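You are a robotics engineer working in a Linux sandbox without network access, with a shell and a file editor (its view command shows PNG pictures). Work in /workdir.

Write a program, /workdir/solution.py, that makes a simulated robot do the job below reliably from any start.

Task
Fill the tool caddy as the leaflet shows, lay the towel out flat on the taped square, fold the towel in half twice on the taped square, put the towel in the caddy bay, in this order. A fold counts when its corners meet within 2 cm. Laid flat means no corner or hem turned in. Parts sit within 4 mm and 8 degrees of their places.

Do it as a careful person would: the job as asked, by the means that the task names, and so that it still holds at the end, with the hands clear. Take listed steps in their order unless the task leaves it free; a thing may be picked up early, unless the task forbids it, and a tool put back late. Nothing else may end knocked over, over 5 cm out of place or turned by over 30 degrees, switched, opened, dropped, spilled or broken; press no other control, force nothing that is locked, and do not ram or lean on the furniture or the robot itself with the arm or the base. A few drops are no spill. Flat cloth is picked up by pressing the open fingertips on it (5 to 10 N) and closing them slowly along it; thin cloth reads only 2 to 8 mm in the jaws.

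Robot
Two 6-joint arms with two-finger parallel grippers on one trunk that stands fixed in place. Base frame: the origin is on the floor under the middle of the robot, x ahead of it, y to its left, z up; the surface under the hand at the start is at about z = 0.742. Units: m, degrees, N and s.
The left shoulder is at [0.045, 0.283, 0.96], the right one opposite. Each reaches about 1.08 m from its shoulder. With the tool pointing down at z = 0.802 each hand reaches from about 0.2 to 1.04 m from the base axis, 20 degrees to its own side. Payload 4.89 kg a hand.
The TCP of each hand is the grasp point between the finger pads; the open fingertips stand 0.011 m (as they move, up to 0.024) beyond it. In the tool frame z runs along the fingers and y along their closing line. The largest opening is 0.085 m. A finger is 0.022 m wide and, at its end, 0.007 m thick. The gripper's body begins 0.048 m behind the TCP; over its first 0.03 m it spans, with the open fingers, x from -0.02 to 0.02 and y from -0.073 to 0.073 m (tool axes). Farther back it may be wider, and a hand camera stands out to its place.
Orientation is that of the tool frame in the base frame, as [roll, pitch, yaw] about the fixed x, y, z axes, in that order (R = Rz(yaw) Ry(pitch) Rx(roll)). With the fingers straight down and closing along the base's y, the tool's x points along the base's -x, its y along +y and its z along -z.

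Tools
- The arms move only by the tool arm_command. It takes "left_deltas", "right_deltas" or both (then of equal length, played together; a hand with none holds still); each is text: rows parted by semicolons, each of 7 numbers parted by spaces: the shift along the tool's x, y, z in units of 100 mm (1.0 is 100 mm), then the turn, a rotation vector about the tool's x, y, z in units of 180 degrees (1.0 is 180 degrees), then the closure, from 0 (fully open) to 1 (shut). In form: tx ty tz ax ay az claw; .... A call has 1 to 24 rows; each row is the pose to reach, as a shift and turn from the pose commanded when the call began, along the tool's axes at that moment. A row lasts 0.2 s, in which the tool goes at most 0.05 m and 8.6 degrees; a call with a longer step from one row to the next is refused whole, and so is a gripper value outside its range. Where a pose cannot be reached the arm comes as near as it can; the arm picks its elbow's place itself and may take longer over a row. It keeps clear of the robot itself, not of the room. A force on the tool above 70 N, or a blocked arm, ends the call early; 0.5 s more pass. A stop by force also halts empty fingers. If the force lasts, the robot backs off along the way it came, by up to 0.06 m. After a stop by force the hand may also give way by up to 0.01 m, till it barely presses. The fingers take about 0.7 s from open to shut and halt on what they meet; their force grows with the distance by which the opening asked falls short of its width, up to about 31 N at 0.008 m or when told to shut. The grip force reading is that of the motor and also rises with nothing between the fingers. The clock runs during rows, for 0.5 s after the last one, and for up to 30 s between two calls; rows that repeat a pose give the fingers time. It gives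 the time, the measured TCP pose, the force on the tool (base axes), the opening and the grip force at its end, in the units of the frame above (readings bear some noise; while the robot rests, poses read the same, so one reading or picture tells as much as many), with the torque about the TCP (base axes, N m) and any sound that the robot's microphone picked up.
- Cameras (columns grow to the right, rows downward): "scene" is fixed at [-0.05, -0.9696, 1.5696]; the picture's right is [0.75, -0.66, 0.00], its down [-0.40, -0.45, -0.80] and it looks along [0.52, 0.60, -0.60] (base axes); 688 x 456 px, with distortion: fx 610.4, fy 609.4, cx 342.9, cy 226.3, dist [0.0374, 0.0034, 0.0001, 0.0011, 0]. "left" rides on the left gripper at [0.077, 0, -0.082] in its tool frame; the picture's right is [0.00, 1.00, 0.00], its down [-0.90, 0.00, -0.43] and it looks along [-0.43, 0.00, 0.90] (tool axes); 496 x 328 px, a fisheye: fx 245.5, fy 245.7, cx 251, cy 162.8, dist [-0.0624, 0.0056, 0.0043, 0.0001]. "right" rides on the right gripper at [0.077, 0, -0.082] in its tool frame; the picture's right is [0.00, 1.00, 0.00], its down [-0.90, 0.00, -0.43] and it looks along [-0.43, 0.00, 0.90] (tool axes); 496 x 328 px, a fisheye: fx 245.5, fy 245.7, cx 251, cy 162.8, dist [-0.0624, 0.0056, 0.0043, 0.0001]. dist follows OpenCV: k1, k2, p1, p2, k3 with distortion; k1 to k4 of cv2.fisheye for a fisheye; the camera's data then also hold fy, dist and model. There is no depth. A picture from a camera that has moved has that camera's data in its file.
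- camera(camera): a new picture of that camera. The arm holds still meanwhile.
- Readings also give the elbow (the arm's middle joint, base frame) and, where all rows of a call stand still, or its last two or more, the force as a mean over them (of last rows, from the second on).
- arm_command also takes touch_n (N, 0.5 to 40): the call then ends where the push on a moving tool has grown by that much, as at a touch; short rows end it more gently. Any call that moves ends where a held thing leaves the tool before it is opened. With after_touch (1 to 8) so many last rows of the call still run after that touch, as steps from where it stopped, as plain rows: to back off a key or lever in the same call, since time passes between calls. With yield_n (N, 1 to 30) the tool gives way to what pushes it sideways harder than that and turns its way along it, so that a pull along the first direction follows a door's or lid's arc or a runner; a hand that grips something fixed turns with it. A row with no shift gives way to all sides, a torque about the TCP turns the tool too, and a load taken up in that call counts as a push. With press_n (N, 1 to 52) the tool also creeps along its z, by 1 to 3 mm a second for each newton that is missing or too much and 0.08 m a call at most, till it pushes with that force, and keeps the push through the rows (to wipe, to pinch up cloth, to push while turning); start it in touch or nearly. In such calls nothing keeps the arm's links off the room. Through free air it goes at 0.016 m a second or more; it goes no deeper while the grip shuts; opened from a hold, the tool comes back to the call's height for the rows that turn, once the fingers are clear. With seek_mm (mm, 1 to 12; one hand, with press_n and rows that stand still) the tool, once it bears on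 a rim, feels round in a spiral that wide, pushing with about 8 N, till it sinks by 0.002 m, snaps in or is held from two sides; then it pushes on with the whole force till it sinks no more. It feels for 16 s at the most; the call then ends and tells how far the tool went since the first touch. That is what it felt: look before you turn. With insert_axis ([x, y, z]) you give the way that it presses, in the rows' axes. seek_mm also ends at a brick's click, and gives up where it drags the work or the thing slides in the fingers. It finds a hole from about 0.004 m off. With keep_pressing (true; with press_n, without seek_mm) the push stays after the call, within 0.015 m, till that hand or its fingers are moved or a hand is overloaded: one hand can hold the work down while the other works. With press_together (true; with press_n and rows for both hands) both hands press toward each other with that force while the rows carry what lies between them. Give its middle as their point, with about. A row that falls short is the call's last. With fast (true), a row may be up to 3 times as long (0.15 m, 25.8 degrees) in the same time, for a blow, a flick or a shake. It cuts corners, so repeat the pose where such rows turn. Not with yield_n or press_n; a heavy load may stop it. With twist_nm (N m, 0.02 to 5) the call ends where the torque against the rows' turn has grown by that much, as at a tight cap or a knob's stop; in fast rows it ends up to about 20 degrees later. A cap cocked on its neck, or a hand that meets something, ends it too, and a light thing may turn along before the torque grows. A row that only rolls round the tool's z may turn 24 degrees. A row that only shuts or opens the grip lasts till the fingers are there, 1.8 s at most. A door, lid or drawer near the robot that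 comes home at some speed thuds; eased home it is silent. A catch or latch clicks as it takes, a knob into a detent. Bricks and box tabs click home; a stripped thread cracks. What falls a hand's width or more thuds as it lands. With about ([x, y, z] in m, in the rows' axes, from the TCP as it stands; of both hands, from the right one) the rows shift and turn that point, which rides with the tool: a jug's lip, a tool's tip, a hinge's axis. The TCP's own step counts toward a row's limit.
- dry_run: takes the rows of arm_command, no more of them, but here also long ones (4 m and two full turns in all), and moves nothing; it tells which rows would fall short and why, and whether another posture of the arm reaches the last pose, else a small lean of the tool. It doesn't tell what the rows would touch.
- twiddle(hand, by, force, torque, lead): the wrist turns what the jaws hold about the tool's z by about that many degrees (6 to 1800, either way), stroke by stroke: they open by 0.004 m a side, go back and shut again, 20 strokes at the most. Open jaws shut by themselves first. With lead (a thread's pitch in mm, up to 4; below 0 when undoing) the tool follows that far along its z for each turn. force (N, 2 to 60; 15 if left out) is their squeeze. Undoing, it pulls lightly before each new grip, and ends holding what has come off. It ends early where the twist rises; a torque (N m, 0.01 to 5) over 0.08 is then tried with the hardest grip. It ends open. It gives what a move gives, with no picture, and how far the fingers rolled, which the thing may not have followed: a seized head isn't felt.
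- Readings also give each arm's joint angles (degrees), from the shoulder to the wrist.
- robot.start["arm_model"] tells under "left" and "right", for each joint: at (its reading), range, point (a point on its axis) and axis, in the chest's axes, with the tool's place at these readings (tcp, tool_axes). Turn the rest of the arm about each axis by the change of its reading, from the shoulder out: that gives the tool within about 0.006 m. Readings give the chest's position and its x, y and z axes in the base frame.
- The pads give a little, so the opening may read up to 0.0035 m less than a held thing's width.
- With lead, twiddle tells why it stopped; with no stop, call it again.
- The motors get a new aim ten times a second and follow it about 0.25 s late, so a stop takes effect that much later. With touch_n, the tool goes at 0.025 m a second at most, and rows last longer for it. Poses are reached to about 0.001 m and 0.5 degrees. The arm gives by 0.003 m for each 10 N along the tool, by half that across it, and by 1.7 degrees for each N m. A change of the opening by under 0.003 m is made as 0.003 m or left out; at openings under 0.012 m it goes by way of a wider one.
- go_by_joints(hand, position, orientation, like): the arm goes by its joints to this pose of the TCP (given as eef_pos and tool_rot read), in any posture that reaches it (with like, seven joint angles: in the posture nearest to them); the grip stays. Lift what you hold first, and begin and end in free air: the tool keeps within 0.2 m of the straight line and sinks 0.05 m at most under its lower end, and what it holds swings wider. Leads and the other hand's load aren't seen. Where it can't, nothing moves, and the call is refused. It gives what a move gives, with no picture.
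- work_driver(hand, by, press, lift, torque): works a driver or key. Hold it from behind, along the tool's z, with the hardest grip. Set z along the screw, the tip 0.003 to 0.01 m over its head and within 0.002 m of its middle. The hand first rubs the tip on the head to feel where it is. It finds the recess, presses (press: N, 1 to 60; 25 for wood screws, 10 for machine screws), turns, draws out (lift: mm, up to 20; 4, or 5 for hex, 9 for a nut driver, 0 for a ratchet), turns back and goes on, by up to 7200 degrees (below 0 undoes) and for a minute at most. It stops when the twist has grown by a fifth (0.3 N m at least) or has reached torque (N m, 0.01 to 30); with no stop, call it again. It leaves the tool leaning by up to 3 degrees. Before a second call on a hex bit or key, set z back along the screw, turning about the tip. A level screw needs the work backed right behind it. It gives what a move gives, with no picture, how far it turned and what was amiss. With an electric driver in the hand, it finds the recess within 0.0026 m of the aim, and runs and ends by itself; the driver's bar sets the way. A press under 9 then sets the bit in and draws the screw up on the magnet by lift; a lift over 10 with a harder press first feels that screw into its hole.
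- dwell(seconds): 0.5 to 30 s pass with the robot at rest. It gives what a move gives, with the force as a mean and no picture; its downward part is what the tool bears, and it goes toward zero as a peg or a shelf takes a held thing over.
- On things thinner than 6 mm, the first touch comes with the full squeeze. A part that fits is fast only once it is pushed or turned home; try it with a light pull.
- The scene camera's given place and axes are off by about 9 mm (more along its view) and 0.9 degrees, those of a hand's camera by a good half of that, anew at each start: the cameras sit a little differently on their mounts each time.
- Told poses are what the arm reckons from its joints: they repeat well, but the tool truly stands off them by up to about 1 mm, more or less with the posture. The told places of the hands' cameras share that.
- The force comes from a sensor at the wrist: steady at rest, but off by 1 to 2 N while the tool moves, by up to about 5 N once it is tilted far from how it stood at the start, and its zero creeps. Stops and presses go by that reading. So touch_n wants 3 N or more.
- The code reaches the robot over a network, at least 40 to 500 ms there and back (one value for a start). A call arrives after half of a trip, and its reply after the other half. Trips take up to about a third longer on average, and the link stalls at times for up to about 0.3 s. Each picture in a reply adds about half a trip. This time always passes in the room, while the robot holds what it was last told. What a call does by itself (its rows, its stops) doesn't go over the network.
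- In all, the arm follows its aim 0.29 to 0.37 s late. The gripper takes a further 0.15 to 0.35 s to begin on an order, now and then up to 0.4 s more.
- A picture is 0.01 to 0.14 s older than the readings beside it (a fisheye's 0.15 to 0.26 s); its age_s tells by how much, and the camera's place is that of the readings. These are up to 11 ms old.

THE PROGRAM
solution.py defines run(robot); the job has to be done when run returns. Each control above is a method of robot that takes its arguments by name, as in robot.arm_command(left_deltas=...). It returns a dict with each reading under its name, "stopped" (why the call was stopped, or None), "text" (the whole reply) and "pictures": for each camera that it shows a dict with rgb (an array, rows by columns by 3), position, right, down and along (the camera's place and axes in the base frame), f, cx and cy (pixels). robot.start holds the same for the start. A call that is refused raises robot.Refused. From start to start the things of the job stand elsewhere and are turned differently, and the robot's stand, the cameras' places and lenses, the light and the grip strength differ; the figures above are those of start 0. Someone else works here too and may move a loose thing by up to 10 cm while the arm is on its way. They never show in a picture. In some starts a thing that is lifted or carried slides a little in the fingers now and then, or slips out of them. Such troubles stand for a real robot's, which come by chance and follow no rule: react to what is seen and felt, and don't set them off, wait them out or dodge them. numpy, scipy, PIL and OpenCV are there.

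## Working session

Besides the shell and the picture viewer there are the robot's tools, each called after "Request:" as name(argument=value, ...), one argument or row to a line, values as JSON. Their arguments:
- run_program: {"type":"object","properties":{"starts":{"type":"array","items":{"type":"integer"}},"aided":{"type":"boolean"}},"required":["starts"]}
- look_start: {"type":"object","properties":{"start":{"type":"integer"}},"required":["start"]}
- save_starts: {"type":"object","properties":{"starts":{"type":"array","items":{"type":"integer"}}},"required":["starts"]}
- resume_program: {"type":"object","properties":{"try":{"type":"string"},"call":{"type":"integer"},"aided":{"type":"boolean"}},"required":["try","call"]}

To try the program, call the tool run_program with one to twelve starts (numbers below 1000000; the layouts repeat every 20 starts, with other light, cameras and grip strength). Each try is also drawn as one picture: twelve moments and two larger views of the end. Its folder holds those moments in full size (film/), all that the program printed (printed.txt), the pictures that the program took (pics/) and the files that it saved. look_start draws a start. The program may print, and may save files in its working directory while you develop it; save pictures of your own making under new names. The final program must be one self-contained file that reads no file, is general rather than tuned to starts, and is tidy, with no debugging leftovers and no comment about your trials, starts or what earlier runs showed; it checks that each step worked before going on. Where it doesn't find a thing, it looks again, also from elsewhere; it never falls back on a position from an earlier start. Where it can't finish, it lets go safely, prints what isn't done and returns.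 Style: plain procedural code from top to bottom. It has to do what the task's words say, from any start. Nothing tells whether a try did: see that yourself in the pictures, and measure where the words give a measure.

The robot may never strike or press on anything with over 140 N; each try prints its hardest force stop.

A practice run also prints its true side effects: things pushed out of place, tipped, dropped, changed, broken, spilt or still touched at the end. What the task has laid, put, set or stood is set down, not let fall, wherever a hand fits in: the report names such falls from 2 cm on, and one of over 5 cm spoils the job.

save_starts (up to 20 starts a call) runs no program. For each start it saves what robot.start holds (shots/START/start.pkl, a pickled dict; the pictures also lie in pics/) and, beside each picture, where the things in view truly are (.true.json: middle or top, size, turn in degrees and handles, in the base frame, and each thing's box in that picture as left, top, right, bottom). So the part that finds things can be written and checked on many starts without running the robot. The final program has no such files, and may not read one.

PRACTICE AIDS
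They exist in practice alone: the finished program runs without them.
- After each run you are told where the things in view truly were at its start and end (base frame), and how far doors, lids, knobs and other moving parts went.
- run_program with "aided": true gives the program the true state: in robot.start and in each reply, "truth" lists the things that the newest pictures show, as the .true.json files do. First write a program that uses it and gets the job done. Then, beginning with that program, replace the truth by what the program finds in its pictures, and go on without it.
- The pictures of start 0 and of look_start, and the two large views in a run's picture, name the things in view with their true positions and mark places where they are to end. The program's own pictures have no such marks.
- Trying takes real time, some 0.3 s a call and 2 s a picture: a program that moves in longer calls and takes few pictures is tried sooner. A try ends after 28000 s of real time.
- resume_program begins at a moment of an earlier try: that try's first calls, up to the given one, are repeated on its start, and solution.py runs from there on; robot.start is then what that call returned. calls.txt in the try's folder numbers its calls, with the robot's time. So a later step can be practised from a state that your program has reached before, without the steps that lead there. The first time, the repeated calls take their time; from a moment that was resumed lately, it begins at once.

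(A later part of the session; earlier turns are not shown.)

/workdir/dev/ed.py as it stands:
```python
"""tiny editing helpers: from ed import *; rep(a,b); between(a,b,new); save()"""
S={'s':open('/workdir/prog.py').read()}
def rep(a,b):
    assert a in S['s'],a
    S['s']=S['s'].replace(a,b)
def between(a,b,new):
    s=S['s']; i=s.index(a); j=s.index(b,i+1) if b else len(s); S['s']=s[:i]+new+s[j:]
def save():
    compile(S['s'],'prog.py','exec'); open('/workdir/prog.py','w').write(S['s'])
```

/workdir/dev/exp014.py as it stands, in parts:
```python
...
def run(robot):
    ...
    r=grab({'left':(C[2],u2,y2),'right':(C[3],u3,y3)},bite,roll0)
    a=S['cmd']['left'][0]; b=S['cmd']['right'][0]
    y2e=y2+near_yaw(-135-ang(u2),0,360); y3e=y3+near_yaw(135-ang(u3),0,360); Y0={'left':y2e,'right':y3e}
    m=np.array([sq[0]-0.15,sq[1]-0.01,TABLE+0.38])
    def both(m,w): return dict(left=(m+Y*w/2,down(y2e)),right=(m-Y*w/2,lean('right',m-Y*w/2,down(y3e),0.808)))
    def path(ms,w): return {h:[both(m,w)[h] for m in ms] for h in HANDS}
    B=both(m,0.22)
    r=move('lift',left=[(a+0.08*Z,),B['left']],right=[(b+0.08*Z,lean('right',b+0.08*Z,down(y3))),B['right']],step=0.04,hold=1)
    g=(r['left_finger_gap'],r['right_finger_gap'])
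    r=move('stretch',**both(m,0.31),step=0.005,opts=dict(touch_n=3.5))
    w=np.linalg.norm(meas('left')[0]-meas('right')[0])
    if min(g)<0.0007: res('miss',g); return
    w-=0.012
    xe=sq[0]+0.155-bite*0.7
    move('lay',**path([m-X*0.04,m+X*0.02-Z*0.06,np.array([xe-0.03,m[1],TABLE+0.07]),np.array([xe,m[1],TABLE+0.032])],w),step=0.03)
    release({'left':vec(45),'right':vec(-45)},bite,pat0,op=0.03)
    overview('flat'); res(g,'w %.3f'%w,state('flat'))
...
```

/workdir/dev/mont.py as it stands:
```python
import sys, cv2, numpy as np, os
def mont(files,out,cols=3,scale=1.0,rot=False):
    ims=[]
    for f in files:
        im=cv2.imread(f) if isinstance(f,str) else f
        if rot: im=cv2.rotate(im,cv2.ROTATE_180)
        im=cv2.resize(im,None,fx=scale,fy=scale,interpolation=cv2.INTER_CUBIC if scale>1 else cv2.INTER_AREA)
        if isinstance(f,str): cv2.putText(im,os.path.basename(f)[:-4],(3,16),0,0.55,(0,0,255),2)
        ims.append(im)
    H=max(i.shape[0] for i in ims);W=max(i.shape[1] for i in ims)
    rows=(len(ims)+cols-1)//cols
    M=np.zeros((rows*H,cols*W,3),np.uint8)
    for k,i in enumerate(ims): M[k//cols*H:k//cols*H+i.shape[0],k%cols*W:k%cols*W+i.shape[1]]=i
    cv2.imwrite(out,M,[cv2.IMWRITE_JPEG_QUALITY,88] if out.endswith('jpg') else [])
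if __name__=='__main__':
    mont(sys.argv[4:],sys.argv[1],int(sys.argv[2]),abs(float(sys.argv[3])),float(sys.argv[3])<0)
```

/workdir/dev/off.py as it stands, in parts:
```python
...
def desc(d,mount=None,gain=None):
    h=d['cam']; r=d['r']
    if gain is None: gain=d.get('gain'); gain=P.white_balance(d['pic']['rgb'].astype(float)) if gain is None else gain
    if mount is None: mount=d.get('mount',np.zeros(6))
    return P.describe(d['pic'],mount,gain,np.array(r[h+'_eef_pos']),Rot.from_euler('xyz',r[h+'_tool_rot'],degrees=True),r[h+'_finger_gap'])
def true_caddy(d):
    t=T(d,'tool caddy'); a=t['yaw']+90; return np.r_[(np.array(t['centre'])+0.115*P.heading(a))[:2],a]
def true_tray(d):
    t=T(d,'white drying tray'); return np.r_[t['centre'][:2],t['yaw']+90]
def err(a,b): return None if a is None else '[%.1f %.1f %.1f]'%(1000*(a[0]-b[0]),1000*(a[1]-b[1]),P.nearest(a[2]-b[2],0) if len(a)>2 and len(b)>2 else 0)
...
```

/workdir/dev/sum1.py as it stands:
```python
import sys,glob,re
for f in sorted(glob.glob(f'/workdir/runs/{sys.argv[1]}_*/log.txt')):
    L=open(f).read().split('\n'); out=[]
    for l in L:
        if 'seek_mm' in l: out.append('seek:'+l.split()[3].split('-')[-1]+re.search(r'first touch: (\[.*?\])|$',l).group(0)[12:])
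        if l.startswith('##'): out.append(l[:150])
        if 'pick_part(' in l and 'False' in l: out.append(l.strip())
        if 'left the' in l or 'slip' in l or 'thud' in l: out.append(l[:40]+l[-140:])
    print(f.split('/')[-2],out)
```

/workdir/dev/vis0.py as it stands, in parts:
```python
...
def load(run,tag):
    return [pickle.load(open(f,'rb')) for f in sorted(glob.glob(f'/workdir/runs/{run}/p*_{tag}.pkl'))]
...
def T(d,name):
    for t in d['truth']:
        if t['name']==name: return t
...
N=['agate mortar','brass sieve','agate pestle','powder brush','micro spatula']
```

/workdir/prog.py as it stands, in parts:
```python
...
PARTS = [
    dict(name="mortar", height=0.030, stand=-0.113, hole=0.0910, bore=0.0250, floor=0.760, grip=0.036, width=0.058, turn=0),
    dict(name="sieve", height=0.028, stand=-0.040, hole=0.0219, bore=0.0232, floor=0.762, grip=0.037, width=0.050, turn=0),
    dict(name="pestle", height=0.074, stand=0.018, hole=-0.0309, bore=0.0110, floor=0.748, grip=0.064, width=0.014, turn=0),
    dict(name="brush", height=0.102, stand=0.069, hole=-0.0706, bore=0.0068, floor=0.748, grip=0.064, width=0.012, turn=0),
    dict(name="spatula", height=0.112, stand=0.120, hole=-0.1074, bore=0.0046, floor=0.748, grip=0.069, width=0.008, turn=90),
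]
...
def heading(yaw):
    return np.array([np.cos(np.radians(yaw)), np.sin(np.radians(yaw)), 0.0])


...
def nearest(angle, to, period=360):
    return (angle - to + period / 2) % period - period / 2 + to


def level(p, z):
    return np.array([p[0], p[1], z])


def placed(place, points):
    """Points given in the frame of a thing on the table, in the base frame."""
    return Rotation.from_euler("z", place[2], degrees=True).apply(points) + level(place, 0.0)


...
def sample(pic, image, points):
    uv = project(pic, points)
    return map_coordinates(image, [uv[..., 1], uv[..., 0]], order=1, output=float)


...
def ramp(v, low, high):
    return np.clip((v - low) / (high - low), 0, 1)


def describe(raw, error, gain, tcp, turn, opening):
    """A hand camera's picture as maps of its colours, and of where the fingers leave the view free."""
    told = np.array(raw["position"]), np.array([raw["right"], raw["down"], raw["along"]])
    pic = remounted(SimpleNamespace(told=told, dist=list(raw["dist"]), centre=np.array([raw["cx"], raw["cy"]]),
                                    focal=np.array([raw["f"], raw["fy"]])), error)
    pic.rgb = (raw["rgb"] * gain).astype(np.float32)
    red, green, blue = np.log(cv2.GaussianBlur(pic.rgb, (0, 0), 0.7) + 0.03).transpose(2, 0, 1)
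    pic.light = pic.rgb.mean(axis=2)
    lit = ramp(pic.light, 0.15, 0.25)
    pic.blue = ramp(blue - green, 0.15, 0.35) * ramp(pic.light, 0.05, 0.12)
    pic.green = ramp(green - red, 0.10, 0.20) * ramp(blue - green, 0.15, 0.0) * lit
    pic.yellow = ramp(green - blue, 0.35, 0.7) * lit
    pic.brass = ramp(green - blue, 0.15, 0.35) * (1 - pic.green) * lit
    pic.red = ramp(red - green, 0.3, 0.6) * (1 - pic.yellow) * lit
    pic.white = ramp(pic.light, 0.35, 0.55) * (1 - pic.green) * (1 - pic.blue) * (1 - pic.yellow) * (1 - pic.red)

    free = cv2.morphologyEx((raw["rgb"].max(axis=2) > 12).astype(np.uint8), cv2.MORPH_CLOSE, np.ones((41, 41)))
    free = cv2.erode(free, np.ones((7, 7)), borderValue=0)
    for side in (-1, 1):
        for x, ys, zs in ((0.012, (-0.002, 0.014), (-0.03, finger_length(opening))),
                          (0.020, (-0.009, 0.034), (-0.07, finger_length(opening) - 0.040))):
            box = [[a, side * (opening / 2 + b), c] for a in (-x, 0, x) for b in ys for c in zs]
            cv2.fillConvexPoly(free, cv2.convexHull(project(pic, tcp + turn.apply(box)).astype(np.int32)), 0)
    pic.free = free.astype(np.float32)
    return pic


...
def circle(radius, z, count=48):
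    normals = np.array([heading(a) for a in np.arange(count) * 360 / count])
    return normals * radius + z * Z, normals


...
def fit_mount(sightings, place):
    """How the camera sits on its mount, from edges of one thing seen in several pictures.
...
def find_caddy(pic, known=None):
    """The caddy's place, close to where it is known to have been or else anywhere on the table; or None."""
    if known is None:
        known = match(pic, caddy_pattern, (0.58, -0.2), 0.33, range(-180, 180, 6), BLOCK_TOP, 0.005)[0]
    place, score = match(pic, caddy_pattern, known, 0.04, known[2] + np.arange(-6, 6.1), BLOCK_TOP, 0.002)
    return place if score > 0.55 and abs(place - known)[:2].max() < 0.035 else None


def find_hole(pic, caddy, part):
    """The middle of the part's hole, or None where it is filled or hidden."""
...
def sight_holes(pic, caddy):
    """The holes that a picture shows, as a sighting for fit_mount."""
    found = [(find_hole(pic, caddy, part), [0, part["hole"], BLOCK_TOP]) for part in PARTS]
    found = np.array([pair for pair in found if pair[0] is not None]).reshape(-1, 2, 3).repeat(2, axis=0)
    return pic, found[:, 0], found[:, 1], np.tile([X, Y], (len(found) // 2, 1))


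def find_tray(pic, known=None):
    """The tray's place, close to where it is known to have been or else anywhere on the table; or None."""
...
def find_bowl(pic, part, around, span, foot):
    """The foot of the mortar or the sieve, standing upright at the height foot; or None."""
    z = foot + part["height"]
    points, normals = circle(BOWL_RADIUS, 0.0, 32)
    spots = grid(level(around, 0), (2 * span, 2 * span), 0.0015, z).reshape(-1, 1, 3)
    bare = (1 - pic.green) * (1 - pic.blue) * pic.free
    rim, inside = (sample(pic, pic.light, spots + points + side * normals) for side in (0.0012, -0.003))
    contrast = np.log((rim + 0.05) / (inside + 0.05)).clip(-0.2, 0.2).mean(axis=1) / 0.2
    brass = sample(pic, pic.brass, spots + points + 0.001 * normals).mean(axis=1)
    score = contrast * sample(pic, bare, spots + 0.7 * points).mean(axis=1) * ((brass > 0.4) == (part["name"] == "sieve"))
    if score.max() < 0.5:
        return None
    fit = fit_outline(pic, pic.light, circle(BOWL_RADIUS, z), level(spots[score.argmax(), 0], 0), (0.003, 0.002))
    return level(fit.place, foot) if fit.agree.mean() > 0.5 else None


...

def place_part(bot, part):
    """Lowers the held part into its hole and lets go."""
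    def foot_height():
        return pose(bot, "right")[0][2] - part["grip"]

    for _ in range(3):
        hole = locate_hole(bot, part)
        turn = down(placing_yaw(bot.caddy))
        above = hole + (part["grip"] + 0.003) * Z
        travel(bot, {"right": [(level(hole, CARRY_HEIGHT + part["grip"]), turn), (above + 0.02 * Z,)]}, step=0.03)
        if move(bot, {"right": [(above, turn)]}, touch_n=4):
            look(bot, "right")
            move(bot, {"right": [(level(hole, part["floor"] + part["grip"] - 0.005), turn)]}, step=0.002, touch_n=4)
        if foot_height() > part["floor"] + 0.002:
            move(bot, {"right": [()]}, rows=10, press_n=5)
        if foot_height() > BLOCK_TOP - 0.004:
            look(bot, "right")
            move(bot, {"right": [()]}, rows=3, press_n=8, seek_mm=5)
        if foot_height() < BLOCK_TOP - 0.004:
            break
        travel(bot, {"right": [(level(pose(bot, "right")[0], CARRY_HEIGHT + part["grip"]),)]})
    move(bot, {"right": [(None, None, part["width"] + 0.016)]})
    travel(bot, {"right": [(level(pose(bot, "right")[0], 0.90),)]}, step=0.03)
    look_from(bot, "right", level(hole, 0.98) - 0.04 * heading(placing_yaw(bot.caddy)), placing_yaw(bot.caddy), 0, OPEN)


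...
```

Request:
run_program(
  starts=[20,23,24,26,27,28,29,30,31,33,36,38],
  aided=true,
)

```text
start 20: the program ran to its end; ended at 246 s after 124 calls; force stops 0; side effects: none; picture: runs/016_start20/film.png
truly, at the start (base frame, m): tool caddy middle [0.571, -0.225, 0.756], turned -93.0 degrees; agate mortar middle [0.483, -0.423, 0.761], turned -94.0 degrees; brass sieve middle [0.556, -0.428, 0.76], turned -94.0 degrees; agate pestle middle [0.614, -0.432, 0.783], turned -94.0 degrees; powder brush middle [0.664, -0.436, 0.797], turned -94.0 degrees; micro spatula middle [0.715, -0.439, 0.802], turned -94.0 degrees; towel middle [0.616, 0.096, 0.76], its own corners [[0.59, 0.02, 0.743], [0.549, 0.112, 0.743], [0.603, 0.226, 0.743], [0.725, 0.074, 0.743]], 30% lying open; taped square top [0.65, 0.16, 0.742], turned -90.0 degrees; caddy bay top [0.534, -0.223, 0.746], turned -93.0 degrees; grinding kit leaflet middle [0.891, -0.361, 0.875], turned -95.0 degrees; white drying tray middle [0.596, -0.431, 0.754], turned -94.0 degrees
truly, at the end (base frame, m): tool caddy middle [0.573, -0.215, 0.756], turned -92.0 degrees; agate mortar middle [0.692, -0.13, 0.775], turned -2.0 degrees; brass sieve middle [0.689, -0.198, 0.776], turned -1.0 degrees; agate pestle middle [0.688, -0.25, 0.785], turned -1.0 degrees; powder brush middle [0.686, -0.288, 0.799], turned -2.0 degrees; micro spatula middle [0.685, -0.325, 0.804], turned -92.0 degrees; towel middle [0.616, 0.096, 0.76], its own corners [[0.59, 0.02, 0.743], [0.549, 0.112, 0.743], [0.603, 0.226, 0.743], [0.725, 0.074, 0.743]], 30% lying open; taped square top [0.65, 0.16, 0.742], turned -90.0 degrees; caddy bay top [0.537, -0.214, 0.746], turned -92.0 degrees; grinding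 kit leaflet middle [0.891, -0.361, 0.875], turned -95.0 degrees; white drying tray middle [0.595, -0.431, 0.754], turned -94.0 degrees

start 23: the program ran to its end; ended at 209 s after 119 calls; force stops 0; side effects: none; picture: runs/016_start23/film.png
truly, at the start (base frame, m): tool caddy middle [0.522, -0.098, 0.756], turned 178.0 degrees; agate mortar middle [0.377, -0.325, 0.761], turned -90.0 degrees; brass sieve middle [0.45, -0.325, 0.76], turned -90.0 degrees; agate pestle middle [0.508, -0.325, 0.783], turned -90.0 degrees; powder brush middle [0.559, -0.325, 0.797], turned -90.0 degrees; micro spatula middle [0.61, -0.325, 0.802], turned -90.0 degrees; towel middle [0.438, 0.155, 0.758], its own corners [[0.396, 0.101, 0.743], [0.373, 0.196, 0.757], [0.438, 0.306, 0.743], [0.537, 0.076, 0.743]], 32% lying open; taped square top [0.55, 0.26, 0.742], turned -90.0 degrees; caddy bay top [0.524, -0.061, 0.746], turned 178.0 degrees; grinding kit leaflet middle [0.825, -0.132, 0.875], turned -96.0 degrees; white drying tray middle [0.49, -0.325, 0.754], turned -90.0 degrees
truly, at the end (base frame, m): tool caddy middle [0.521, -0.098, 0.756], turned 178.0 degrees; agate mortar middle [0.606, -0.217, 0.775], turned -92.0 degrees; brass sieve middle [0.539, -0.215, 0.776], turned -94.0 degrees; agate pestle middle [0.486, -0.213, 0.785], turned -92.0 degrees; powder brush middle [0.447, -0.211, 0.799], turned -93.0 degrees; micro spatula middle [0.412, -0.209, 0.804], turned 179.0 degrees; towel middle [0.438, 0.155, 0.758], its own corners [[0.396, 0.101, 0.743], [0.373, 0.196, 0.757], [0.438, 0.306, 0.743], [0.537, 0.076, 0.743]], 32% lying open; taped square top [0.55, 0.26, 0.742], turned -90.0 degrees; caddy bay top [0.523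, -0.062, 0.746], turned 178.0 degrees; white drying tray middle [0.49, -0.325, 0.754], turned -90.0 degrees; grinding kit leaflet middle [0.825, -0.132, 0.875], turned -96.0 degrees

start 24: the program ran to its end; ended at 234 s after 128 calls; force stops 0; side effects: none; picture: runs/016_start24/film.png
truly, at the start (base frame, m): tool caddy middle [0.491, -0.206, 0.756], turned -103.0 degrees; agate mortar middle [0.377, -0.425, 0.761], turned -90.0 degrees; brass sieve middle [0.45, -0.425, 0.76], turned -90.0 degrees; agate pestle middle [0.508, -0.425, 0.783], turned -90.0 degrees; powder brush middle [0.559, -0.425, 0.797], turned -90.0 degrees; micro spatula middle [0.61, -0.425, 0.802], turned -90.0 degrees; towel middle [0.442, 0.036, 0.759], its own corners [[0.397, -0.03, 0.743], [0.421, 0.099, 0.753], [0.436, 0.19, 0.743], [0.553, -0.022, 0.743]], 32% lying open; taped square top [0.55, 0.16, 0.742], turned -90.0 degrees; caddy bay top [0.455, -0.198, 0.746], turned -103.0 degrees; grinding kit leaflet middle [0.807, -0.232, 0.875], turned -91.0 degrees; white drying tray middle [0.49, -0.425, 0.754], turned -90.0 degrees
truly, at the end (base frame, m): tool caddy middle [0.487, -0.202, 0.756], turned -103.0 degrees; agate mortar middle [0.619, -0.141, 0.775], turned -15.0 degrees; brass sieve middle [0.604, -0.206, 0.776], turned -30.0 degrees; agate pestle middle [0.592, -0.258, 0.785], turned -6.0 degrees; powder brush middle [0.584, -0.296, 0.799], turned -12.0 degrees; micro spatula middle [0.576, -0.33, 0.804], turned -102.0 degrees; towel middle [0.442, 0.036, 0.759], its own corners [[0.397, -0.03, 0.743], [0.421, 0.099, 0.753], [0.436, 0.19, 0.743], [0.553, -0.022, 0.743]], 32% lying open; taped square top [0.55, 0.16, 0.742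], turned -90.0 degrees; caddy bay top [0.451, -0.194, 0.746], turned -103.0 degrees; white drying tray middle [0.49, -0.425, 0.754], turned -90.0 degrees; grinding kit leaflet middle [0.807, -0.232, 0.875], turned -91.0 degrees

start 26: the program ran to its end; ended at 191 s after 119 calls; force stops 0; side effects: none; picture: runs/016_start26/film.png
truly, at the start (base frame, m): tool caddy middle [0.627, -0.119, 0.756], turned -92.0 degrees; agate mortar middle [0.485, -0.328, 0.761], turned -91.0 degrees; brass sieve middle [0.558, -0.329, 0.76], turned -91.0 degrees; agate pestle middle [0.616, -0.329, 0.783], turned -91.0 degrees; powder brush middle [0.667, -0.33, 0.797], turned -91.0 degrees; micro spatula middle [0.718, -0.33, 0.802], turned -91.0 degrees; towel middle [0.572, 0.261, 0.759], its own corners [[0.525, 0.195, 0.743], [0.511, 0.3, 0.743], [0.59, 0.402, 0.743], [0.658, 0.211, 0.743]], 32% lying open; taped square top [0.65, 0.26, 0.742], turned -90.0 degrees; caddy bay top [0.591, -0.117, 0.746], turned -92.0 degrees; white drying tray middle [0.598, -0.329, 0.754], turned -91.0 degrees; grinding kit leaflet middle [0.914, -0.254, 0.875], turned -93.0 degrees
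truly, at the end (base frame, m): tool caddy middle [0.627, -0.12, 0.756], turned -92.0 degrees; agate mortar middle [0.745, -0.034, 0.775], turned -2.0 degrees; brass sieve middle [0.742, -0.101, 0.776], turned -2.0 degrees; agate pestle middle [0.741, -0.154, 0.785], turned -2.0 degrees; powder brush middle [0.74, -0.192, 0.799], turned -2.0 degrees; micro spatula middle [0.738, -0.228, 0.804], turned -92.0 degrees; towel middle [0.572, 0.261, 0.759], its own corners [[0.525, 0.195, 0.743], [0.511, 0.3, 0.743], [0.59, 0.402, 0.743], [0.658, 0.211, 0.743]], 32% lying open; taped square top [0.65, 0.26, 0.742], turned -90.0 degrees; caddy bay top [0.59, -0.119, 0.746], turned -92.0 degrees; grinding kit leaflet middle [0.914, -0.254, 0.875], turned -93.0 degrees; white drying tray middle [0.599, -0.329, 0.754], turned -91.0 degrees

start 27: the program ran to its end; ended at 178 s after 115 calls; force stops 0; side effects: none; picture: runs/016_start27/film.png
truly, at the start (base frame, m): tool caddy middle [0.609, -0.26, 0.756], turned -100.0 degrees; agate mortar middle [0.486, -0.478, 0.761], turned -88.0 degrees; brass sieve middle [0.559, -0.476, 0.76], turned -88.0 degrees; agate pestle middle [0.617, -0.473, 0.783], turned -88.0 degrees; powder brush middle [0.668, -0.471, 0.797], turned -88.0 degrees; micro spatula middle [0.719, -0.469, 0.802], turned -88.0 degrees; towel middle [0.59, 0.035, 0.759], its own corners [[0.546, -0.03, 0.743], [0.525, 0.072, 0.756], [0.586, 0.193, 0.744], [0.682, -0.026, 0.743]], 32% lying open; taped square top [0.65, 0.11, 0.742], turned -90.0 degrees; caddy bay top [0.573, -0.254, 0.746], turned -100.0 degrees; white drying tray middle [0.599, -0.474, 0.754], turned -88.0 degrees
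truly, at the end (base frame, m): tool caddy middle [0.608, -0.26, 0.756], turned -100.0 degrees; agate mortar middle [0.737, -0.192, 0.775], turned -12.0 degrees; brass sieve middle [0.726, -0.258, 0.776], turned -11.0 degrees; agate pestle middle [0.717, -0.309, 0.785], turned -10.0 degrees; powder brush middle [0.709, -0.348, 0.799], turned -10.0 degrees; micro spatula middle [0.703, -0.384, 0.804], turned -100.0 degrees; towel middle [0.59, 0.035, 0.759], its own corners [[0.546, -0.03, 0.743], [0.525, 0.072, 0.756], [0.586, 0.193, 0.744], [0.682, -0.026, 0.743]], 32% lying open; taped square top [0.65, 0.11, 0.742], turned -90.0 degrees; caddy bay top [0.572, -0.254, 0.746], turned -100.0 degrees; grinding kit leaflet middle [0.918, -0.372, 0.875], turned -95.0 degrees; white drying tray middle [0.599, -0.474, 0.754], turned -88.0 degrees

start 28: the program ran to its end; ended at 183 s after 115 calls; force stops 0; side effects: none; picture: runs/016_start28/film.png
truly, at the start (base frame, m): tool caddy middle [0.516, -0.174, 0.756], turned -87.0 degrees; agate mortar middle [0.439, -0.381, 0.761], turned -89.0 degrees; brass sieve middle [0.512, -0.379, 0.76], turned -89.0 degrees; agate pestle middle [0.57, -0.378, 0.783], turned -89.0 degrees; powder brush middle [0.621, -0.377, 0.797], turned -89.0 degrees; micro spatula middle [0.671, -0.376, 0.802], turned -89.0 degrees; towel middle [0.495, 0.177, 0.76], its own corners [[0.463, 0.114, 0.743], [0.463, 0.233, 0.757], [0.476, 0.326, 0.743], [0.606, 0.123, 0.744]], 31% lying open; taped square top [0.6, 0.21, 0.742], turned -90.0 degrees; caddy bay top [0.479, -0.176, 0.746], turned -87.0 degrees; white drying tray middle [0.552, -0.378, 0.754], turned -89.0 degrees; grinding kit leaflet middle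 [0.862, -0.204, 0.875], turned -97.0 degrees
truly, at the end (base frame, m): tool caddy middle [0.516, -0.174, 0.756], turned -87.0 degrees; agate mortar middle [0.626, -0.078, 0.775], turned 1.0 degrees; brass sieve middle [0.629, -0.146, 0.776], turned 2.0 degrees; agate pestle middle [0.632, -0.199, 0.785], turned 3.0 degrees; powder brush middle [0.634, -0.237, 0.799], turned 4.0 degrees; micro spatula middle [0.636, -0.273, 0.804], turned -86.0 degrees; towel middle [0.495, 0.177, 0.76], its own corners [[0.463, 0.114, 0.743], [0.463, 0.233, 0.757], [0.476, 0.326, 0.743], [0.606, 0.123, 0.744]], 31% lying open; taped square top [0.6, 0.21, 0.742], turned -90.0 degrees; caddy bay top [0.479, -0.176, 0.746], turned -87.0 degrees; white drying tray middle [0.551, -0.378, 0.754], turned -89.0 degrees; grinding kit leaflet middle [0.862, -0.204, 0.875], turned -97.0 degrees

start 29: the program ran to its end; ended at 205 s after 129 calls; force stops 0; side effects: none; picture: runs/016_start29/film.png
truly, at the start (base frame, m): tool caddy middle [0.519, -0.186, 0.756], turned -90.0 degrees; agate mortar middle [0.377, -0.375, 0.761], turned -90.0 degrees; brass sieve middle [0.45, -0.375, 0.76], turned -90.0 degrees; agate pestle middle [0.508, -0.375, 0.783], turned -90.0 degrees; powder brush middle [0.559, -0.375, 0.797], turned -90.0 degrees; micro spatula middle [0.61, -0.375, 0.802], turned -90.0 degrees; towel middle [0.508, 0.109, 0.759], its own corners [[0.457, 0.018, 0.743], [0.424, 0.132, 0.746], [0.51, 0.276, 0.743], [0.615, 0.039, 0.743]], 35% lying open; taped square top [0.55, 0.21, 0.742], turned -90.0 degrees; caddy bay top [0.482, -0.186, 0.746], turned -90.0 degrees; grinding kit leaflet middle [0.831, -0.22, 0.875], turned -77.0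 degrees; white drying tray middle [0.49, -0.375, 0.754], turned -90.0 degrees
truly, at the end (base frame, m): tool caddy middle [0.521, -0.182, 0.756], turned -89.0 degrees; agate mortar middle [0.635, -0.091, 0.775], turned 2.0 degrees; brass sieve middle [0.636, -0.159, 0.776], turned 2.0 degrees; agate pestle middle [0.637, -0.209, 0.785], turned 0.0 degrees; powder brush middle [0.637, -0.249, 0.799], turned -31.0 degrees; micro spatula middle [0.637, -0.285, 0.804], turned -89.0 degrees; towel middle [0.508, 0.109, 0.759], its own corners [[0.457, 0.018, 0.743], [0.424, 0.132, 0.746], [0.51, 0.276, 0.743], [0.615, 0.039, 0.743]], 35% lying open; taped square top [0.55, 0.21, 0.742], turned -90.0 degrees; caddy bay top [0.485, -0.182, 0.746], turned -89.0 degrees; grinding kit leaflet middle [0.831, -0.22, 0.875], turned -77.0 degrees; white drying tray middle [0.49, -0.375, 0.754], turned -90.0 degrees

start 30: the program ran to its end; ended at 39 s after 24 calls; force stops 0; side effects: none; picture: runs/016_start30/film.png
truly, at the start (base frame, m): tool caddy middle [0.629, -0.278, 0.756], turned -94.0 degrees; agate mortar middle [0.527, -0.475, 0.761], turned -90.0 degrees; brass sieve middle [0.6, -0.475, 0.76], turned -90.0 degrees; agate pestle middle [0.658, -0.475, 0.783], turned -90.0 degrees; powder brush middle [0.709, -0.475, 0.797], turned -90.0 degrees; micro spatula middle [0.76, -0.475, 0.802], turned -90.0 degrees; towel middle [0.677, 0.07, 0.758], its own corners [[0.62, 0.022, 0.743], [0.6, 0.106, 0.754], [0.714, 0.229, 0.743], [0.776, -0.017, 0.743]], 36% lying open; taped square top [0.7, 0.11, 0.742], turned -90.0 degrees; caddy bay top [0.593, -0.275, 0.746], turned -94.0 degrees; white drying tray middle [0.64,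 -0.475, 0.754], turned -90.0 degrees; grinding kit leaflet middle [0.972, -0.339, 0.875], turned -87.0 degrees
truly, at the end (base frame, m): tool caddy middle [0.629, -0.278, 0.756], turned -94.0 degrees; agate mortar middle [0.527, -0.475, 0.761], turned -90.0 degrees; brass sieve middle [0.6, -0.475, 0.76], turned -90.0 degrees; agate pestle middle [0.658, -0.475, 0.783], turned -90.0 degrees; powder brush middle [0.709, -0.475, 0.797], turned -90.0 degrees; micro spatula middle [0.76, -0.475, 0.802], turned -90.0 degrees; towel middle [0.677, 0.07, 0.758], its own corners [[0.62, 0.022, 0.743], [0.6, 0.106, 0.754], [0.714, 0.229, 0.743], [0.776, -0.017, 0.743]], 36% lying open; taped square top [0.7, 0.11, 0.742], turned -90.0 degrees; caddy bay top [0.593, -0.275, 0.746], turned -94.0 degrees; white drying tray middle [0.64, -0.475, 0.754], turned -90.0 degrees

start 31: the program ran to its end; ended at 172 s after 112 calls; force stops 0; side effects: none; picture: runs/016_start31/film.png
truly, at the start (base frame, m): tool caddy middle [0.515, -0.129, 0.756], turned -91.0 degrees; agate mortar middle [0.427, -0.325, 0.761], turned -90.0 degrees; brass sieve middle [0.5, -0.325, 0.76], turned -90.0 degrees; agate pestle middle [0.558, -0.325, 0.783], turned -90.0 degrees; powder brush middle [0.609, -0.325, 0.797], turned -90.0 degrees; micro spatula middle [0.66, -0.325, 0.802], turned -90.0 degrees; towel middle [0.481, 0.194, 0.756], its own corners [[0.422, 0.122, 0.743], [0.408, 0.22, 0.743], [0.466, 0.35, 0.743], [0.635, 0.174, 0.744]], 37% lying open; taped square top [0.6, 0.26, 0.742], turned -90.0 degrees; caddy bay top [0.479, -0.128, 0.746], turned -91.0 degrees; white drying tray middle [0.54, -0.325, 0.754], turned -90.0 degrees;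 grinding kit leaflet middle [0.865, -0.227, 0.875], turned -89.0 degrees
truly, at the end (base frame, m): tool caddy middle [0.515, -0.129, 0.756], turned -91.0 degrees; agate mortar middle [0.631, -0.041, 0.775], turned -2.0 degrees; brass sieve middle [0.63, -0.109, 0.776], turned -1.0 degrees; agate pestle middle [0.629, -0.161, 0.785], turned 6.0 degrees; powder brush middle [0.629, -0.2, 0.799], turned -1.0 degrees; micro spatula middle [0.628, -0.236, 0.804], turned -90.0 degrees; towel middle [0.481, 0.194, 0.756], its own corners [[0.422, 0.122, 0.743], [0.408, 0.22, 0.743], [0.466, 0.35, 0.743], [0.635, 0.174, 0.744]], 37% lying open; taped square top [0.6, 0.26, 0.742], turned -90.0 degrees; caddy bay top [0.479, -0.128, 0.746], turned -91.0 degrees; white drying tray middle [0.539, -0.325, 0.754], turned -90.0 degrees; grinding kit leaflet middle [0.865, -0.227, 0.875], turned -89.0 degrees

start 33: the program ran to its end; ended at 222 s after 124 calls; force stops 0; side effects: none; picture: runs/016_start33/film.png
truly, at the start (base frame, m): tool caddy middle [0.474, -0.273, 0.756], turned -83.0 degrees; agate mortar middle [0.377, -0.475, 0.761], turned -90.0 degrees; brass sieve middle [0.45, -0.475, 0.76], turned -90.0 degrees; agate pestle middle [0.508, -0.475, 0.783], turned -90.0 degrees; powder brush middle [0.559, -0.475, 0.797], turned -90.0 degrees; micro spatula middle [0.61, -0.475, 0.802], turned -90.0 degrees; towel middle [0.453, 0.022, 0.758], its own corners [[0.393, -0.031, 0.743], [0.412, 0.093, 0.767], [0.476, 0.177, 0.743], [0.557, -0.067, 0.743]], 34% lying open; taped square top [0.55, 0.11, 0.742], turned -90.0 degrees; caddy bay top [0.438, -0.277, 0.746], turned -83.0 degrees; grinding kit leaflet middle [0.802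, -0.348, 0.875], turned -94.0 degrees; white drying tray middle [0.49, -0.475, 0.754], turned -90.0 degrees
truly, at the end (base frame, m): tool caddy middle [0.474, -0.273, 0.756], turned -83.0 degrees; agate mortar middle [0.376, -0.475, 0.761], turned -90.0 degrees; brass sieve middle [0.585, -0.237, 0.776], turned 7.0 degrees; agate pestle middle [0.591, -0.29, 0.785], turned -7.0 degrees; powder brush middle [0.595, -0.328, 0.799], turned 26.0 degrees; micro spatula middle [0.6, -0.364, 0.804], turned -58.0 degrees; towel middle [0.453, 0.022, 0.758], its own corners [[0.393, -0.031, 0.743], [0.412, 0.093, 0.767], [0.476, 0.177, 0.743], [0.557, -0.067, 0.743]], 34% lying open; taped square top [0.55, 0.11, 0.742], turned -90.0 degrees; caddy bay top [0.438, -0.277, 0.746], turned -83.0 degrees; grinding kit leaflet middle [0.802, -0.348, 0.875], turned -94.0 degrees; white drying tray middle [0.489, -0.475, 0.754], turned -90.0 degrees

start 36: the program ran to its end; ended at 185 s after 123 calls; force stops 0; side effects: none; picture: runs/016_start36/film.png
truly, at the start (base frame, m): tool caddy middle [0.556, -0.236, 0.756], turned -92.0 degrees; agate mortar middle [0.427, -0.425, 0.761], turned -90.0 degrees; brass sieve middle [0.5, -0.425, 0.76], turned -90.0 degrees; agate pestle middle [0.558, -0.425, 0.783], turned -90.0 degrees; powder brush middle [0.609, -0.425, 0.797], turned -90.0 degrees; micro spatula middle [0.66, -0.425, 0.802], turned -90.0 degrees; towel middle [0.538, 0.105, 0.761], its own corners [[0.503, 0.056, 0.743], [0.475, 0.144, 0.763], [0.528, 0.254, 0.743], [0.649, 0.052, 0.743]], 31% lying open; taped square top [0.6, 0.16, 0.742], turned -90.0 degrees; caddy bay top [0.52, -0.235, 0.746], turned -92.0 degrees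; white drying tray middle [0.54, -0.425, 0.754], turned -90.0 degrees; grinding kit leaflet middle [0.88, -0.246, 0.875], turned -75.0 degrees
truly, at the end (base frame, m): tool caddy middle [0.556, -0.236, 0.756], turned -92.0 degrees; agate mortar middle [0.427, -0.425, 0.761], turned -90.0 degrees; brass sieve middle [0.671, -0.219, 0.776], turned -2.0 degrees; agate pestle middle [0.67, -0.271, 0.785], turned -2.0 degrees; powder brush middle [0.668, -0.31, 0.799], turned -2.0 degrees; micro spatula middle [0.667, -0.345, 0.804], turned -91.0 degrees; towel middle [0.538, 0.105, 0.761], its own corners [[0.503, 0.056, 0.743], [0.475, 0.144, 0.763], [0.528, 0.254, 0.743], [0.649, 0.052, 0.743]], 31% lying open; taped square top [0.6, 0.16, 0.742], turned -90.0 degrees; caddy bay top [0.519, -0.235, 0.746], turned -92.0 degrees; white drying tray middle [0.54, -0.425, 0.754], turned -90.0 degrees; grinding kit leaflet middle [0.88, -0.246, 0.875], turned -75.0 degrees

start 38: the program ran to its end; ended at 213 s after 115 calls; force stops 0; side effects: none; picture: runs/016_start38/film.png
truly, at the start (base frame, m): tool caddy middle [0.602, -0.076, 0.756], turned -89.0 degrees; agate mortar middle [0.48, -0.279, 0.761], turned -91.0 degrees; brass sieve middle [0.553, -0.28, 0.76], turned -91.0 degrees; agate pestle middle [0.611, -0.281, 0.783], turned -91.0 degrees; powder brush middle [0.662, -0.281, 0.797], turned -91.0 degrees; micro spatula middle [0.713, -0.282, 0.802], turned -91.0 degrees; towel middle [0.532, 0.276, 0.758], its own corners [[0.473, 0.215, 0.743], [0.475, 0.334, 0.756], [0.536, 0.431, 0.743], [0.63, 0.196, 0.743]], 33% lying open; taped square top [0.65, 0.31, 0.742], turned -90.0 degrees; caddy bay top [0.566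, -0.077, 0.746], turned -89.0 degrees; white drying tray middle [0.593, -0.28, 0.754], turned -91.0 degrees
truly, at the end (base frame, m): tool caddy middle [0.602, -0.081, 0.756], turned -89.0 degrees; agate mortar middle [0.716, 0.01, 0.775], turned 9.0 degrees; brass sieve middle [0.716, -0.056, 0.776], turned 2.0 degrees; agate pestle middle [0.717, -0.11, 0.785], turned 1.0 degrees; powder brush middle [0.718, -0.148, 0.799], turned 31.0 degrees; micro spatula middle [0.718, -0.183, 0.804], turned -114.0 degrees; towel middle [0.532, 0.276, 0.758], its own corners [[0.473, 0.215, 0.743], [0.475, 0.334, 0.756], [0.536, 0.431, 0.743], [0.63, 0.196, 0.743]], 33% lying open; taped square top [0.65, 0.31, 0.742], turned -90.0 degrees; caddy bay top [0.565, -0.081, 0.746], turned -89.0 degrees; grinding kit leaflet middle [0.928, -0.083, 0.875], turned -99.0 degrees; white drying tray middle [0.594, -0.28, 0.754], turned -91.0 degrees
```

```bash
cd /workdir; python3 dev/sum1.py 016; grep -B1 -A5 "pick_part-mortar" runs/016_start33/log.txt | head -14 | cut -c1-250; tail -22 runs/016_start30/log.txt | grep -v "^  File\|^    [a-z~^]" | cut -c1-150
python3 - <<'E'
import sys; sys.path.insert(0,'dev')
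from off import *
for s in (20,24,33,38):
    print(s,end=' ')
    for f in sorted(glob.glob(f'runs/016_start{s}/p*.pkl')):
        d=pickle.load(open(f,'rb')); n=d['tag'].split('-')[-1]
        if d['tag'].startswith(('pick_part','place_part')) and d['r']['right_finger_gap']<0.07 and d['r']['right_grasp_force']>5:
            k=[p['name'] for p in P.PARTS].index(n); t=T(d,N[k]); r=d['r']
            if t:
                q=Rot.from_euler('xyz',r['right_tool_rot'],degrees=True).inv().apply(np.array(t['centre'])-r['right_eef_pos'])
                print(d['tag'][:2]+n[:3],'%.0f,%.0f,%.0f'%(q[0]*1000,q[1]*1000,1000*(q[2]+P.PARTS[k]['height']/2-P.PARTS[k]['grip'])),'t%d'%t['tilt'],'y%.0f'%P.nearest(t['yaw']-r['right_tool_rot'][2],0,90),end=' | ')
    print()
E
```

```text
016_start20 ['seek:mortar [0.0031, 0.0074, -0.0096]', 'seek:sieve [-0.0012, 0.0031, -0.0076]', 'seek:brush [0.0028, 0.0052, -0.0004]']
016_start23 ['seek:sieve [-0.0003, -0.0006, -0.0063]', 'seek:spatula [-0.0017, 0.0004, -0.022]']
016_start24 ['pick_part(mortar) -> False', 'seek:mortar [-0.0027, 0.002, -0.0091]', 'seek:sieve [-0.0028, 0.0044, -0.0114]']
016_start26 ['seek:sieve [-0.0028, -0.0003, -0.0084]']
016_start27 ['seek:sieve [-0.0001, 0.0003, -0.0084]']
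016_start28 ['seek:spatula [-0.0005, -0.0013, -0.022]']
016_start29 ['seek:mortar [-0.0005, -0.0023, -0.0074]', 'seek:sieve [0.0028, -0.0007, -0.008]', 'seek:brush [-0.0005, -0.0018, -0.022]']
016_start30 [" 24   39.3   81 pick_part-mortar   r [0.] F[0.2,0.3,-0.9] gap 0.0280 g3  ['stopped in row 3 (right hand): the held thing left the tool; the commanded pose is now the measured one']", "## FAILED Unfinished('an arm was stopped on its way')"]
016_start31 []
016_start33 ['pick_part(mortar) -> False', 'pick_part(mortar) -> False', 'pick_part(mortar) -> False']
016_start36 ['pick_part(mortar) -> False', 'pick_part(mortar) -> False', 'pick_part(mortar) -> False']
016_start38 ['seek:sieve [-0.0019, -0.0013, -0.0073]']
      find_bowl(mortar) -> [0.4484,-0.4748,0.746]
 22   38.6   75 pick_part-mortar   r [0.4481,-0.4746,0.8062] F[0.0,-0.6,-0.1] gap 0.0852 g0  
 23   40.7   78 pick_part-mortar   r [0.4486,-0.4747,0.7816] F[-1.2,-0.2,-0.2] gap 0.0852 g0 {'touch_n': 6} 
 24   42.5   80 pick_part-mortar   r [0.4485,-0.4747,0.7816] F[-1.0,0.3,-0.3] gap 0.0660 g0  
 25   44.7   85 pick_part-mortar   r [0.4486,-0.4747,0.7817] F[-0.8,0.3,0.0] gap 0.0500 g22  
 26   46.5   88 pick_part-mortar   r [0.4486,-0.4747,0.7817] F[-1.1,0.1,0.1] gap 0.0852 g0  
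 27   48.2   90 pick_part-mortar   r [0.4486,-0.4751,0.9002] F[-0.1,-0.2,-1.4] gap 0.0852 g0  
      pick_part(mortar) -> False
 28   49.7   92 locate_part-mortar r [0.4339,-0.4751,0.8927] F[0.0,0.1,0.0] gap 0.0852 g0  
 29   pic 11 right locate_part-mortar
      find_tray() -> [0.4885,-0.475,-0.0932]
      find_bowl(mortar) -> [0.4494,-0.4748,0.746]
--
      find_bowl(mortar) -> [0.4485,-0.4746,0.746]
 20   32.4   69 pick_part-mortar   r [0.5278,-0.4751,0.8058] F[-0.2,-0.1,-0.8] gap 0.0852 g0  
 21   34.1   72 pick_part-mortar   r [0.5268,-0.4754,0.7819] F[-0.2,0.5,0.2] gap 0.0852 g0 {'touch_n': 6} 
 22   35.6   74 pick_part-mortar   r [0.5279,-0.4753,0.7821] F[-0.1,0.5,0.2] gap 0.0660 g0  
 23   37.8   78 pick_part-mortar   r [0.5279,-0.4753,0.7823] F[-0.3,0.4,0.4] gap 0.0580 g42  
 24   39.3   81 pick_part-mortar   r [0.5272,-0.4751,0.8121] F[0.2,0.3,-0.9] gap 0.0280 g3  ['stopped in row 3 (right hand): the held thing left the t
Traceback (most recent call last):
prog.Unfinished: an arm was stopped on its way

## FAILED Unfinished('an arm was stopped on its way')
20 pimor 1,-1,0 t0 y-0 | plmor 1,-0,-0 t0 y0 | plmor 0,0,0 t2 y0 | pisie 1,0,0 t0 y0 | plsie 1,0,-0 t0 y0 | plsie 0,1,0 t2 y0 | pipes -0,1,0 t0 y0 | plpes -0,0,1 t0 y1 | pibru 0,0,-0 t0 y0 | plbru 0,-0,1 t0 y0 | plbru 0,0,1 t0 y0 | pispa -1,-0,0 t0 y-0 | plspa -1,1,-1 t0 y-0 | 
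24 pimor -0,-0,-1 t0 y-0 | plmor -0,-0,-1 t0 y0 | plmor 1,0,-1 t6 y0 | pisie -1,1,0 t0 y-0 | plsie -1,0,1 t0 y-8 | plsie 0,-0,0 t6 y-9 | pipes -1,-0,-1 t0 y0 | plpes -1,-0,-0 t0 y6 | pibru -2,1,-1 t0 y-0 | plbru -1,-0,-1 t1 y-0 | pispa -3,-1,1 t0 y-0 | plspa -3,-1,-0 t0 y-0 | 
33 pisie -2,-0,-1 t0 y0 | plsie -1,-0,-0 t0 y1 | pipes 0,0,1 t0 y-0 | plpes -0,0,3 t0 y-14 | pibru -1,0,0 t0 y0 | plbru -1,-0,-0 t0 y20 | pispa -1,-0,-1 t0 y0 | plspa -1,0,-0 t0 y25 | 
38 pimor -0,0,-1 t0 y0 | plmor -0,1,1 t1 y10 | pisie 1,0,-0 t0 y-0 | plsie 0,1,1 t0 y0 | plsie 1,-0,-0 t1 y0 | pipes 0,0,0 t0 y0 | plpes -0,1,1 t0 y1 | pibru -2,0,0 t0 y0 | plbru -2,-0,-1 t1 y32 | pispa -3,-0,0 t0 y-0 | plspa -2,0,0 t0 y-26 | 
```

```bash
cd /workdir
python3 - <<'E'
import sys; sys.path.insert(0,'dev')
from off import *
R=[]
for run in glob.glob('runs/016_*')+['runs/015_start2','runs/015_start15']:
    d=pickle.load(open(sorted(glob.glob(run+'/p*.pkl'))[-1],'rb')); c=T(d,'tool caddy'); pp=[T(d,n) for n in N]
    if c is None or any(p is None or p['foot_top_z'][0]<0.747 for p in pp): continue
    a=c['yaw']+90; R.append([[ (np.array(p['centre'])-c['centre'])@P.heading(a+k) for k in (0,90)] for p in pp])
R=np.array(R); print(len(R)); print(R.mean(0).round(4).T, R.std(0).round(4).T)
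for run in sorted(glob.glob('runs/016_*'))+sorted(glob.glob('runs/015_*')):
    fs=glob.glob(run+'/p*locate_part-mortar.pkl'); d=pickle.load(open(sorted(fs)[0],'rb')); p=desc(d); o=[]
    for k in range(2):
        c=P.level(T(d,N[k])['centre'],0.746+P.PARTS[k]['height']); pts,n=P.circle(0.0238,0,32)
        ring=np.array([P.sample(p,p.rgb[...,i],c+pts[:,None]+n[:,None]*np.linspace(-0.002,0.003,6)[:,None]) for i in range(3)])
        ins=P.sample(p,p.light,c+pts*0.7)
        o.append('%.2f %.2f'%(np.median(np.log(ring[1]/ring[2]).max(1)),np.median(ins)))
    print(run[-7:],o,end='; ')
E
```

```text
11
[[ 0.1153  0.1149  0.1152  0.1151  0.1149]
 [ 0.0894  0.0219 -0.0305 -0.0692 -0.1051]] [[0.0005 0.0007 0.0006 0.0004 0.0005]
 [0.0004 0.0008 0.0007 0.0005 0.0007]]
start20 ['0.11 0.46', '0.69 0.50']; start23 ['0.13 0.44', '0.61 0.39']; start24 ['0.10 0.45', '0.52 0.45']; start26 ['0.10 0.49', '0.62 0.41']; start27 ['0.12 0.55', '0.88 0.40']; start28 ['0.10 0.43', '0.59 0.42']; start29 ['0.12 0.50', '0.69 0.43']; start30 ['0.12 0.42', '0.65 0.38']; start31 ['0.11 0.50', '0.83 0.43']; start33 ['0.13 0.41', '0.66 0.49']; start36 ['0.12 0.42', '0.62 0.47']; start38 ['0.14 0.45', '0.63 0.40']; _start0 ['0.13 0.39', '0.79 0.38']; start10 ['0.10 0.42', '0.68 0.38']; start15 ['0.11 0.42', '0.68 0.35']; start17 ['0.11 0.51', '0.56 0.41']; _start2 ['0.13 0.46', '0.80 0.45']; _start3 ['0.10 0.47', '0.76 0.46']; _start5 ['0.11 0.47', '0.63 0.42']; _start7 ['0.10 0.43', '0.65 0.49']; 
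```

```bash
cd /workdir; python3 - <<'E'
import sys; sys.path.insert(0,'dev')
from ed import *
for a,b in (("hole=0.0910, bore=0.0250","hole=0.0894, bore=0.0247"),("hole=0.0219, bore=0.0232","hole=0.0218, bore=0.0228"),("hole=-0.0309, bore=0.0110","hole=-0.0304, bore=0.0108"),("hole=-0.0706, bore=0.0068","hole=-0.0693, bore=0.0067"),("hole=-0.1074, bore=0.0046","hole=-0.1053, bore=0.0045")): rep(a,b)
rep("pic.brass = ramp(green - blue, 0.15, 0.35) * (1 - pic.green) * lit","pic.brass = cv2.dilate(ramp(green - blue, 0.25, 0.4) * (1 - pic.green) * lit, np.ones((7, 7)))")
rep("spots + points + 0.001 * normals).mean(axis=1)","spots + points).mean(axis=1)")
save()
E
cat > dev/cal.py <<'E'
import sys; sys.path.insert(0,'/workdir/dev')
from off import *
import re
for run in sorted(glob.glob(f'runs/{sys.argv[1]}_*')):
    run=run[5:]; D=load(run,'calibrate_right'); S=[]
    c=true_caddy(D[0])
    for d in D[:6]:
        p=desc(d,np.zeros(6)); S.append(P.sight_holes(p,P.find_caddy(p,c)))
    m,c2,e=P.fit_mount(S,c)
    print(run[-2:],[len(s[1])//2 for s in S],'%.2f'%e,(m[:3]*1000).round(1),np.degrees(m[3:]).round(2),err(c2,c),end=' ')
    for k,part in enumerate(P.PARTS):
        n=part['name']; A=load(run,'locate_part-'+n); B=load(run,'locate_hole-'+n)
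        if not A or not B or not T(A[-1],N[k]): continue
        p=desc(A[-1],m); t=np.array(T(A[-1],N[k])['centre']); tr=P.find_tray(p,true_tray(A[-1])); f=P.placed(tr,part['stand']*P.X)
        if k<2: f=P.find_bowl(p,part,f,0.12,0.746)
        y=tr[2]+part['turn']; e1=(f-t)@P.heading(y)
        p=desc(B[-1],m); cc=P.find_caddy(p,true_caddy(B[-1])); h=P.find_hole(p,cc,part); tc=true_caddy(B[-1]); e2=h-P.placed(c2,part['hole']*P.Y)
        print('%s %.1f|%.1f,%.1f'%(n[:2],e1*1000,e2@P.heading(tc[2]+90)*1000,e2@P.heading(tc[2])*1000),end=' ')
    print()
E
python3 dev/cal.py 016
```

```text
20 [5, 5, 5, 5, 5, 5] 0.10 [-2.7 -0.8 -0.3] [ 0.06 -0.05 -0.09] [0.7 1.4 0.4] mo 1.2|0.3,-0.4 si 1.1|6.4,0.9 pe -0.4|6.9,0.6 br -0.0|6.9,0.6 sp -0.4|10.1,3.4 
23 [5, 5, 5, 5, 5, 5] 0.18 [  2.6   1.6 -14.3] [-0.1  -0.23  0.  ] [0.1 -0.7 -0.3] mo 0.6|0.2,-0.5 si 0.4|-0.4,0.3 pe -1.3|-1.0,0.3 br -0.5|-1.2,0.4 sp -0.7|-1.0,0.4 
24 [5, 5, 5, 5, 5, 5] 0.12 [-0.9  0.4  1.8] [ 0.15 -0.    0.11] [-0.4 -0.4 0.2] mo 0.1|0.4,0.6 si -0.1|-0.2,-1.0 pe -1.5|2.7,-4.3 br -0.8|2.4,-4.3 sp -1.0|2.1,-4.6 
26 [5, 5, 5, 5, 5, 5] 0.20 [ 2.1 -4.3 -4.6] [0.13 0.23 0.1 ] [0.7 1.1 0.7] mo 0.6|0.1,1.6 si 0.9|0.1,1.3 pe -1.1|-2.0,-0.3 br -0.6|-1.4,-1.0 sp 0.1|-1.1,-1.2 
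27 [5, 5, 5, 5, 5, 5] 0.34 [ -3.9   0.4 -11.1] [ 0.23 -0.12  0.11] [-1.0 0.1 -0.1] mo -0.8|0.1,-0.0 si 0.2|0.1,0.3 pe -2.3|-0.2,1.0 br -1.9|-0.4,-0.1 sp -0.2|0.7,-0.3 
28 [5, 5, 5, 5, 5, 5] 0.15 [1.5 2.4 7. ] [0.13 0.4  0.07] [-0.3 -0.1 -0.3] mo -0.4|0.9,-0.4 si -0.6|0.3,-0.3 pe -1.2|0.2,-0.0 br -1.2|0.3,-0.0 sp 0.4|1.1,-0.1 
29 [5, 5, 5, 5, 5, 5] 0.32 [3.  2.  5.2] [-0.15 -0.13  0.27] [-0.8 0.0 0.8] mo -0.6|2.9,0.2 si -0.5|3.2,0.1 pe -2.6|5.0,3.2 br -1.8|5.6,3.3 sp -1.5|5.0,2.9 
30 [5, 5, 5, 5, 5, 5] 0.20 [ 1.1 -4.8 -4.6] [0.03 0.2  0.08] [0.9 -0.6 -0.6] 
31 [5, 5, 5, 5, 5, 5] 0.18 [ 2.3 -3.6  2.6] [-0.38 -0.18 -0.11] [-0.7 0.8 -0.2] mo -0.1|0.6,-0.8 si -0.3|0.0,-0.3 pe -2.5|0.1,-0.2 br -1.5|0.1,0.4 sp 0.2|-0.4,0.3 
33 [5, 5, 5, 5, 5, 5] 0.11 [ 0.6  4.4 -9.7] [-0.26  0.47  0.01] [-0.9 -0.3 -0.3] si -0.3|-0.1,-0.5 pe -1.1|0.3,-0.3 br -0.8|-0.1,-0.3 sp 0.2|-0.1,-0.2 
36 [5, 5, 5, 5, 5, 5] 0.15 [-2.3  1.3 -3.5] [0.04 0.29 0.1 ] [-0.2 -0.5 -0.1] si 0.4|0.1,-0.2 pe -1.3|-0.2,-0.1 br -1.1|-0.4,-0.1 sp -0.9|-0.1,-0.2 
38 [5, 5, 5, 5, 5, 5] 0.14 [1.8 0.4 6.6] [-0.25  0.08 -0.06] [1.3 0.5 -0.0] mo 1.1|0.4,-1.0 si 1.3|-1.1,-0.6 pe -0.5|-5.1,-1.4 br -0.4|-5.9,-1.4 sp -0.8|-5.7,-1.8 
```

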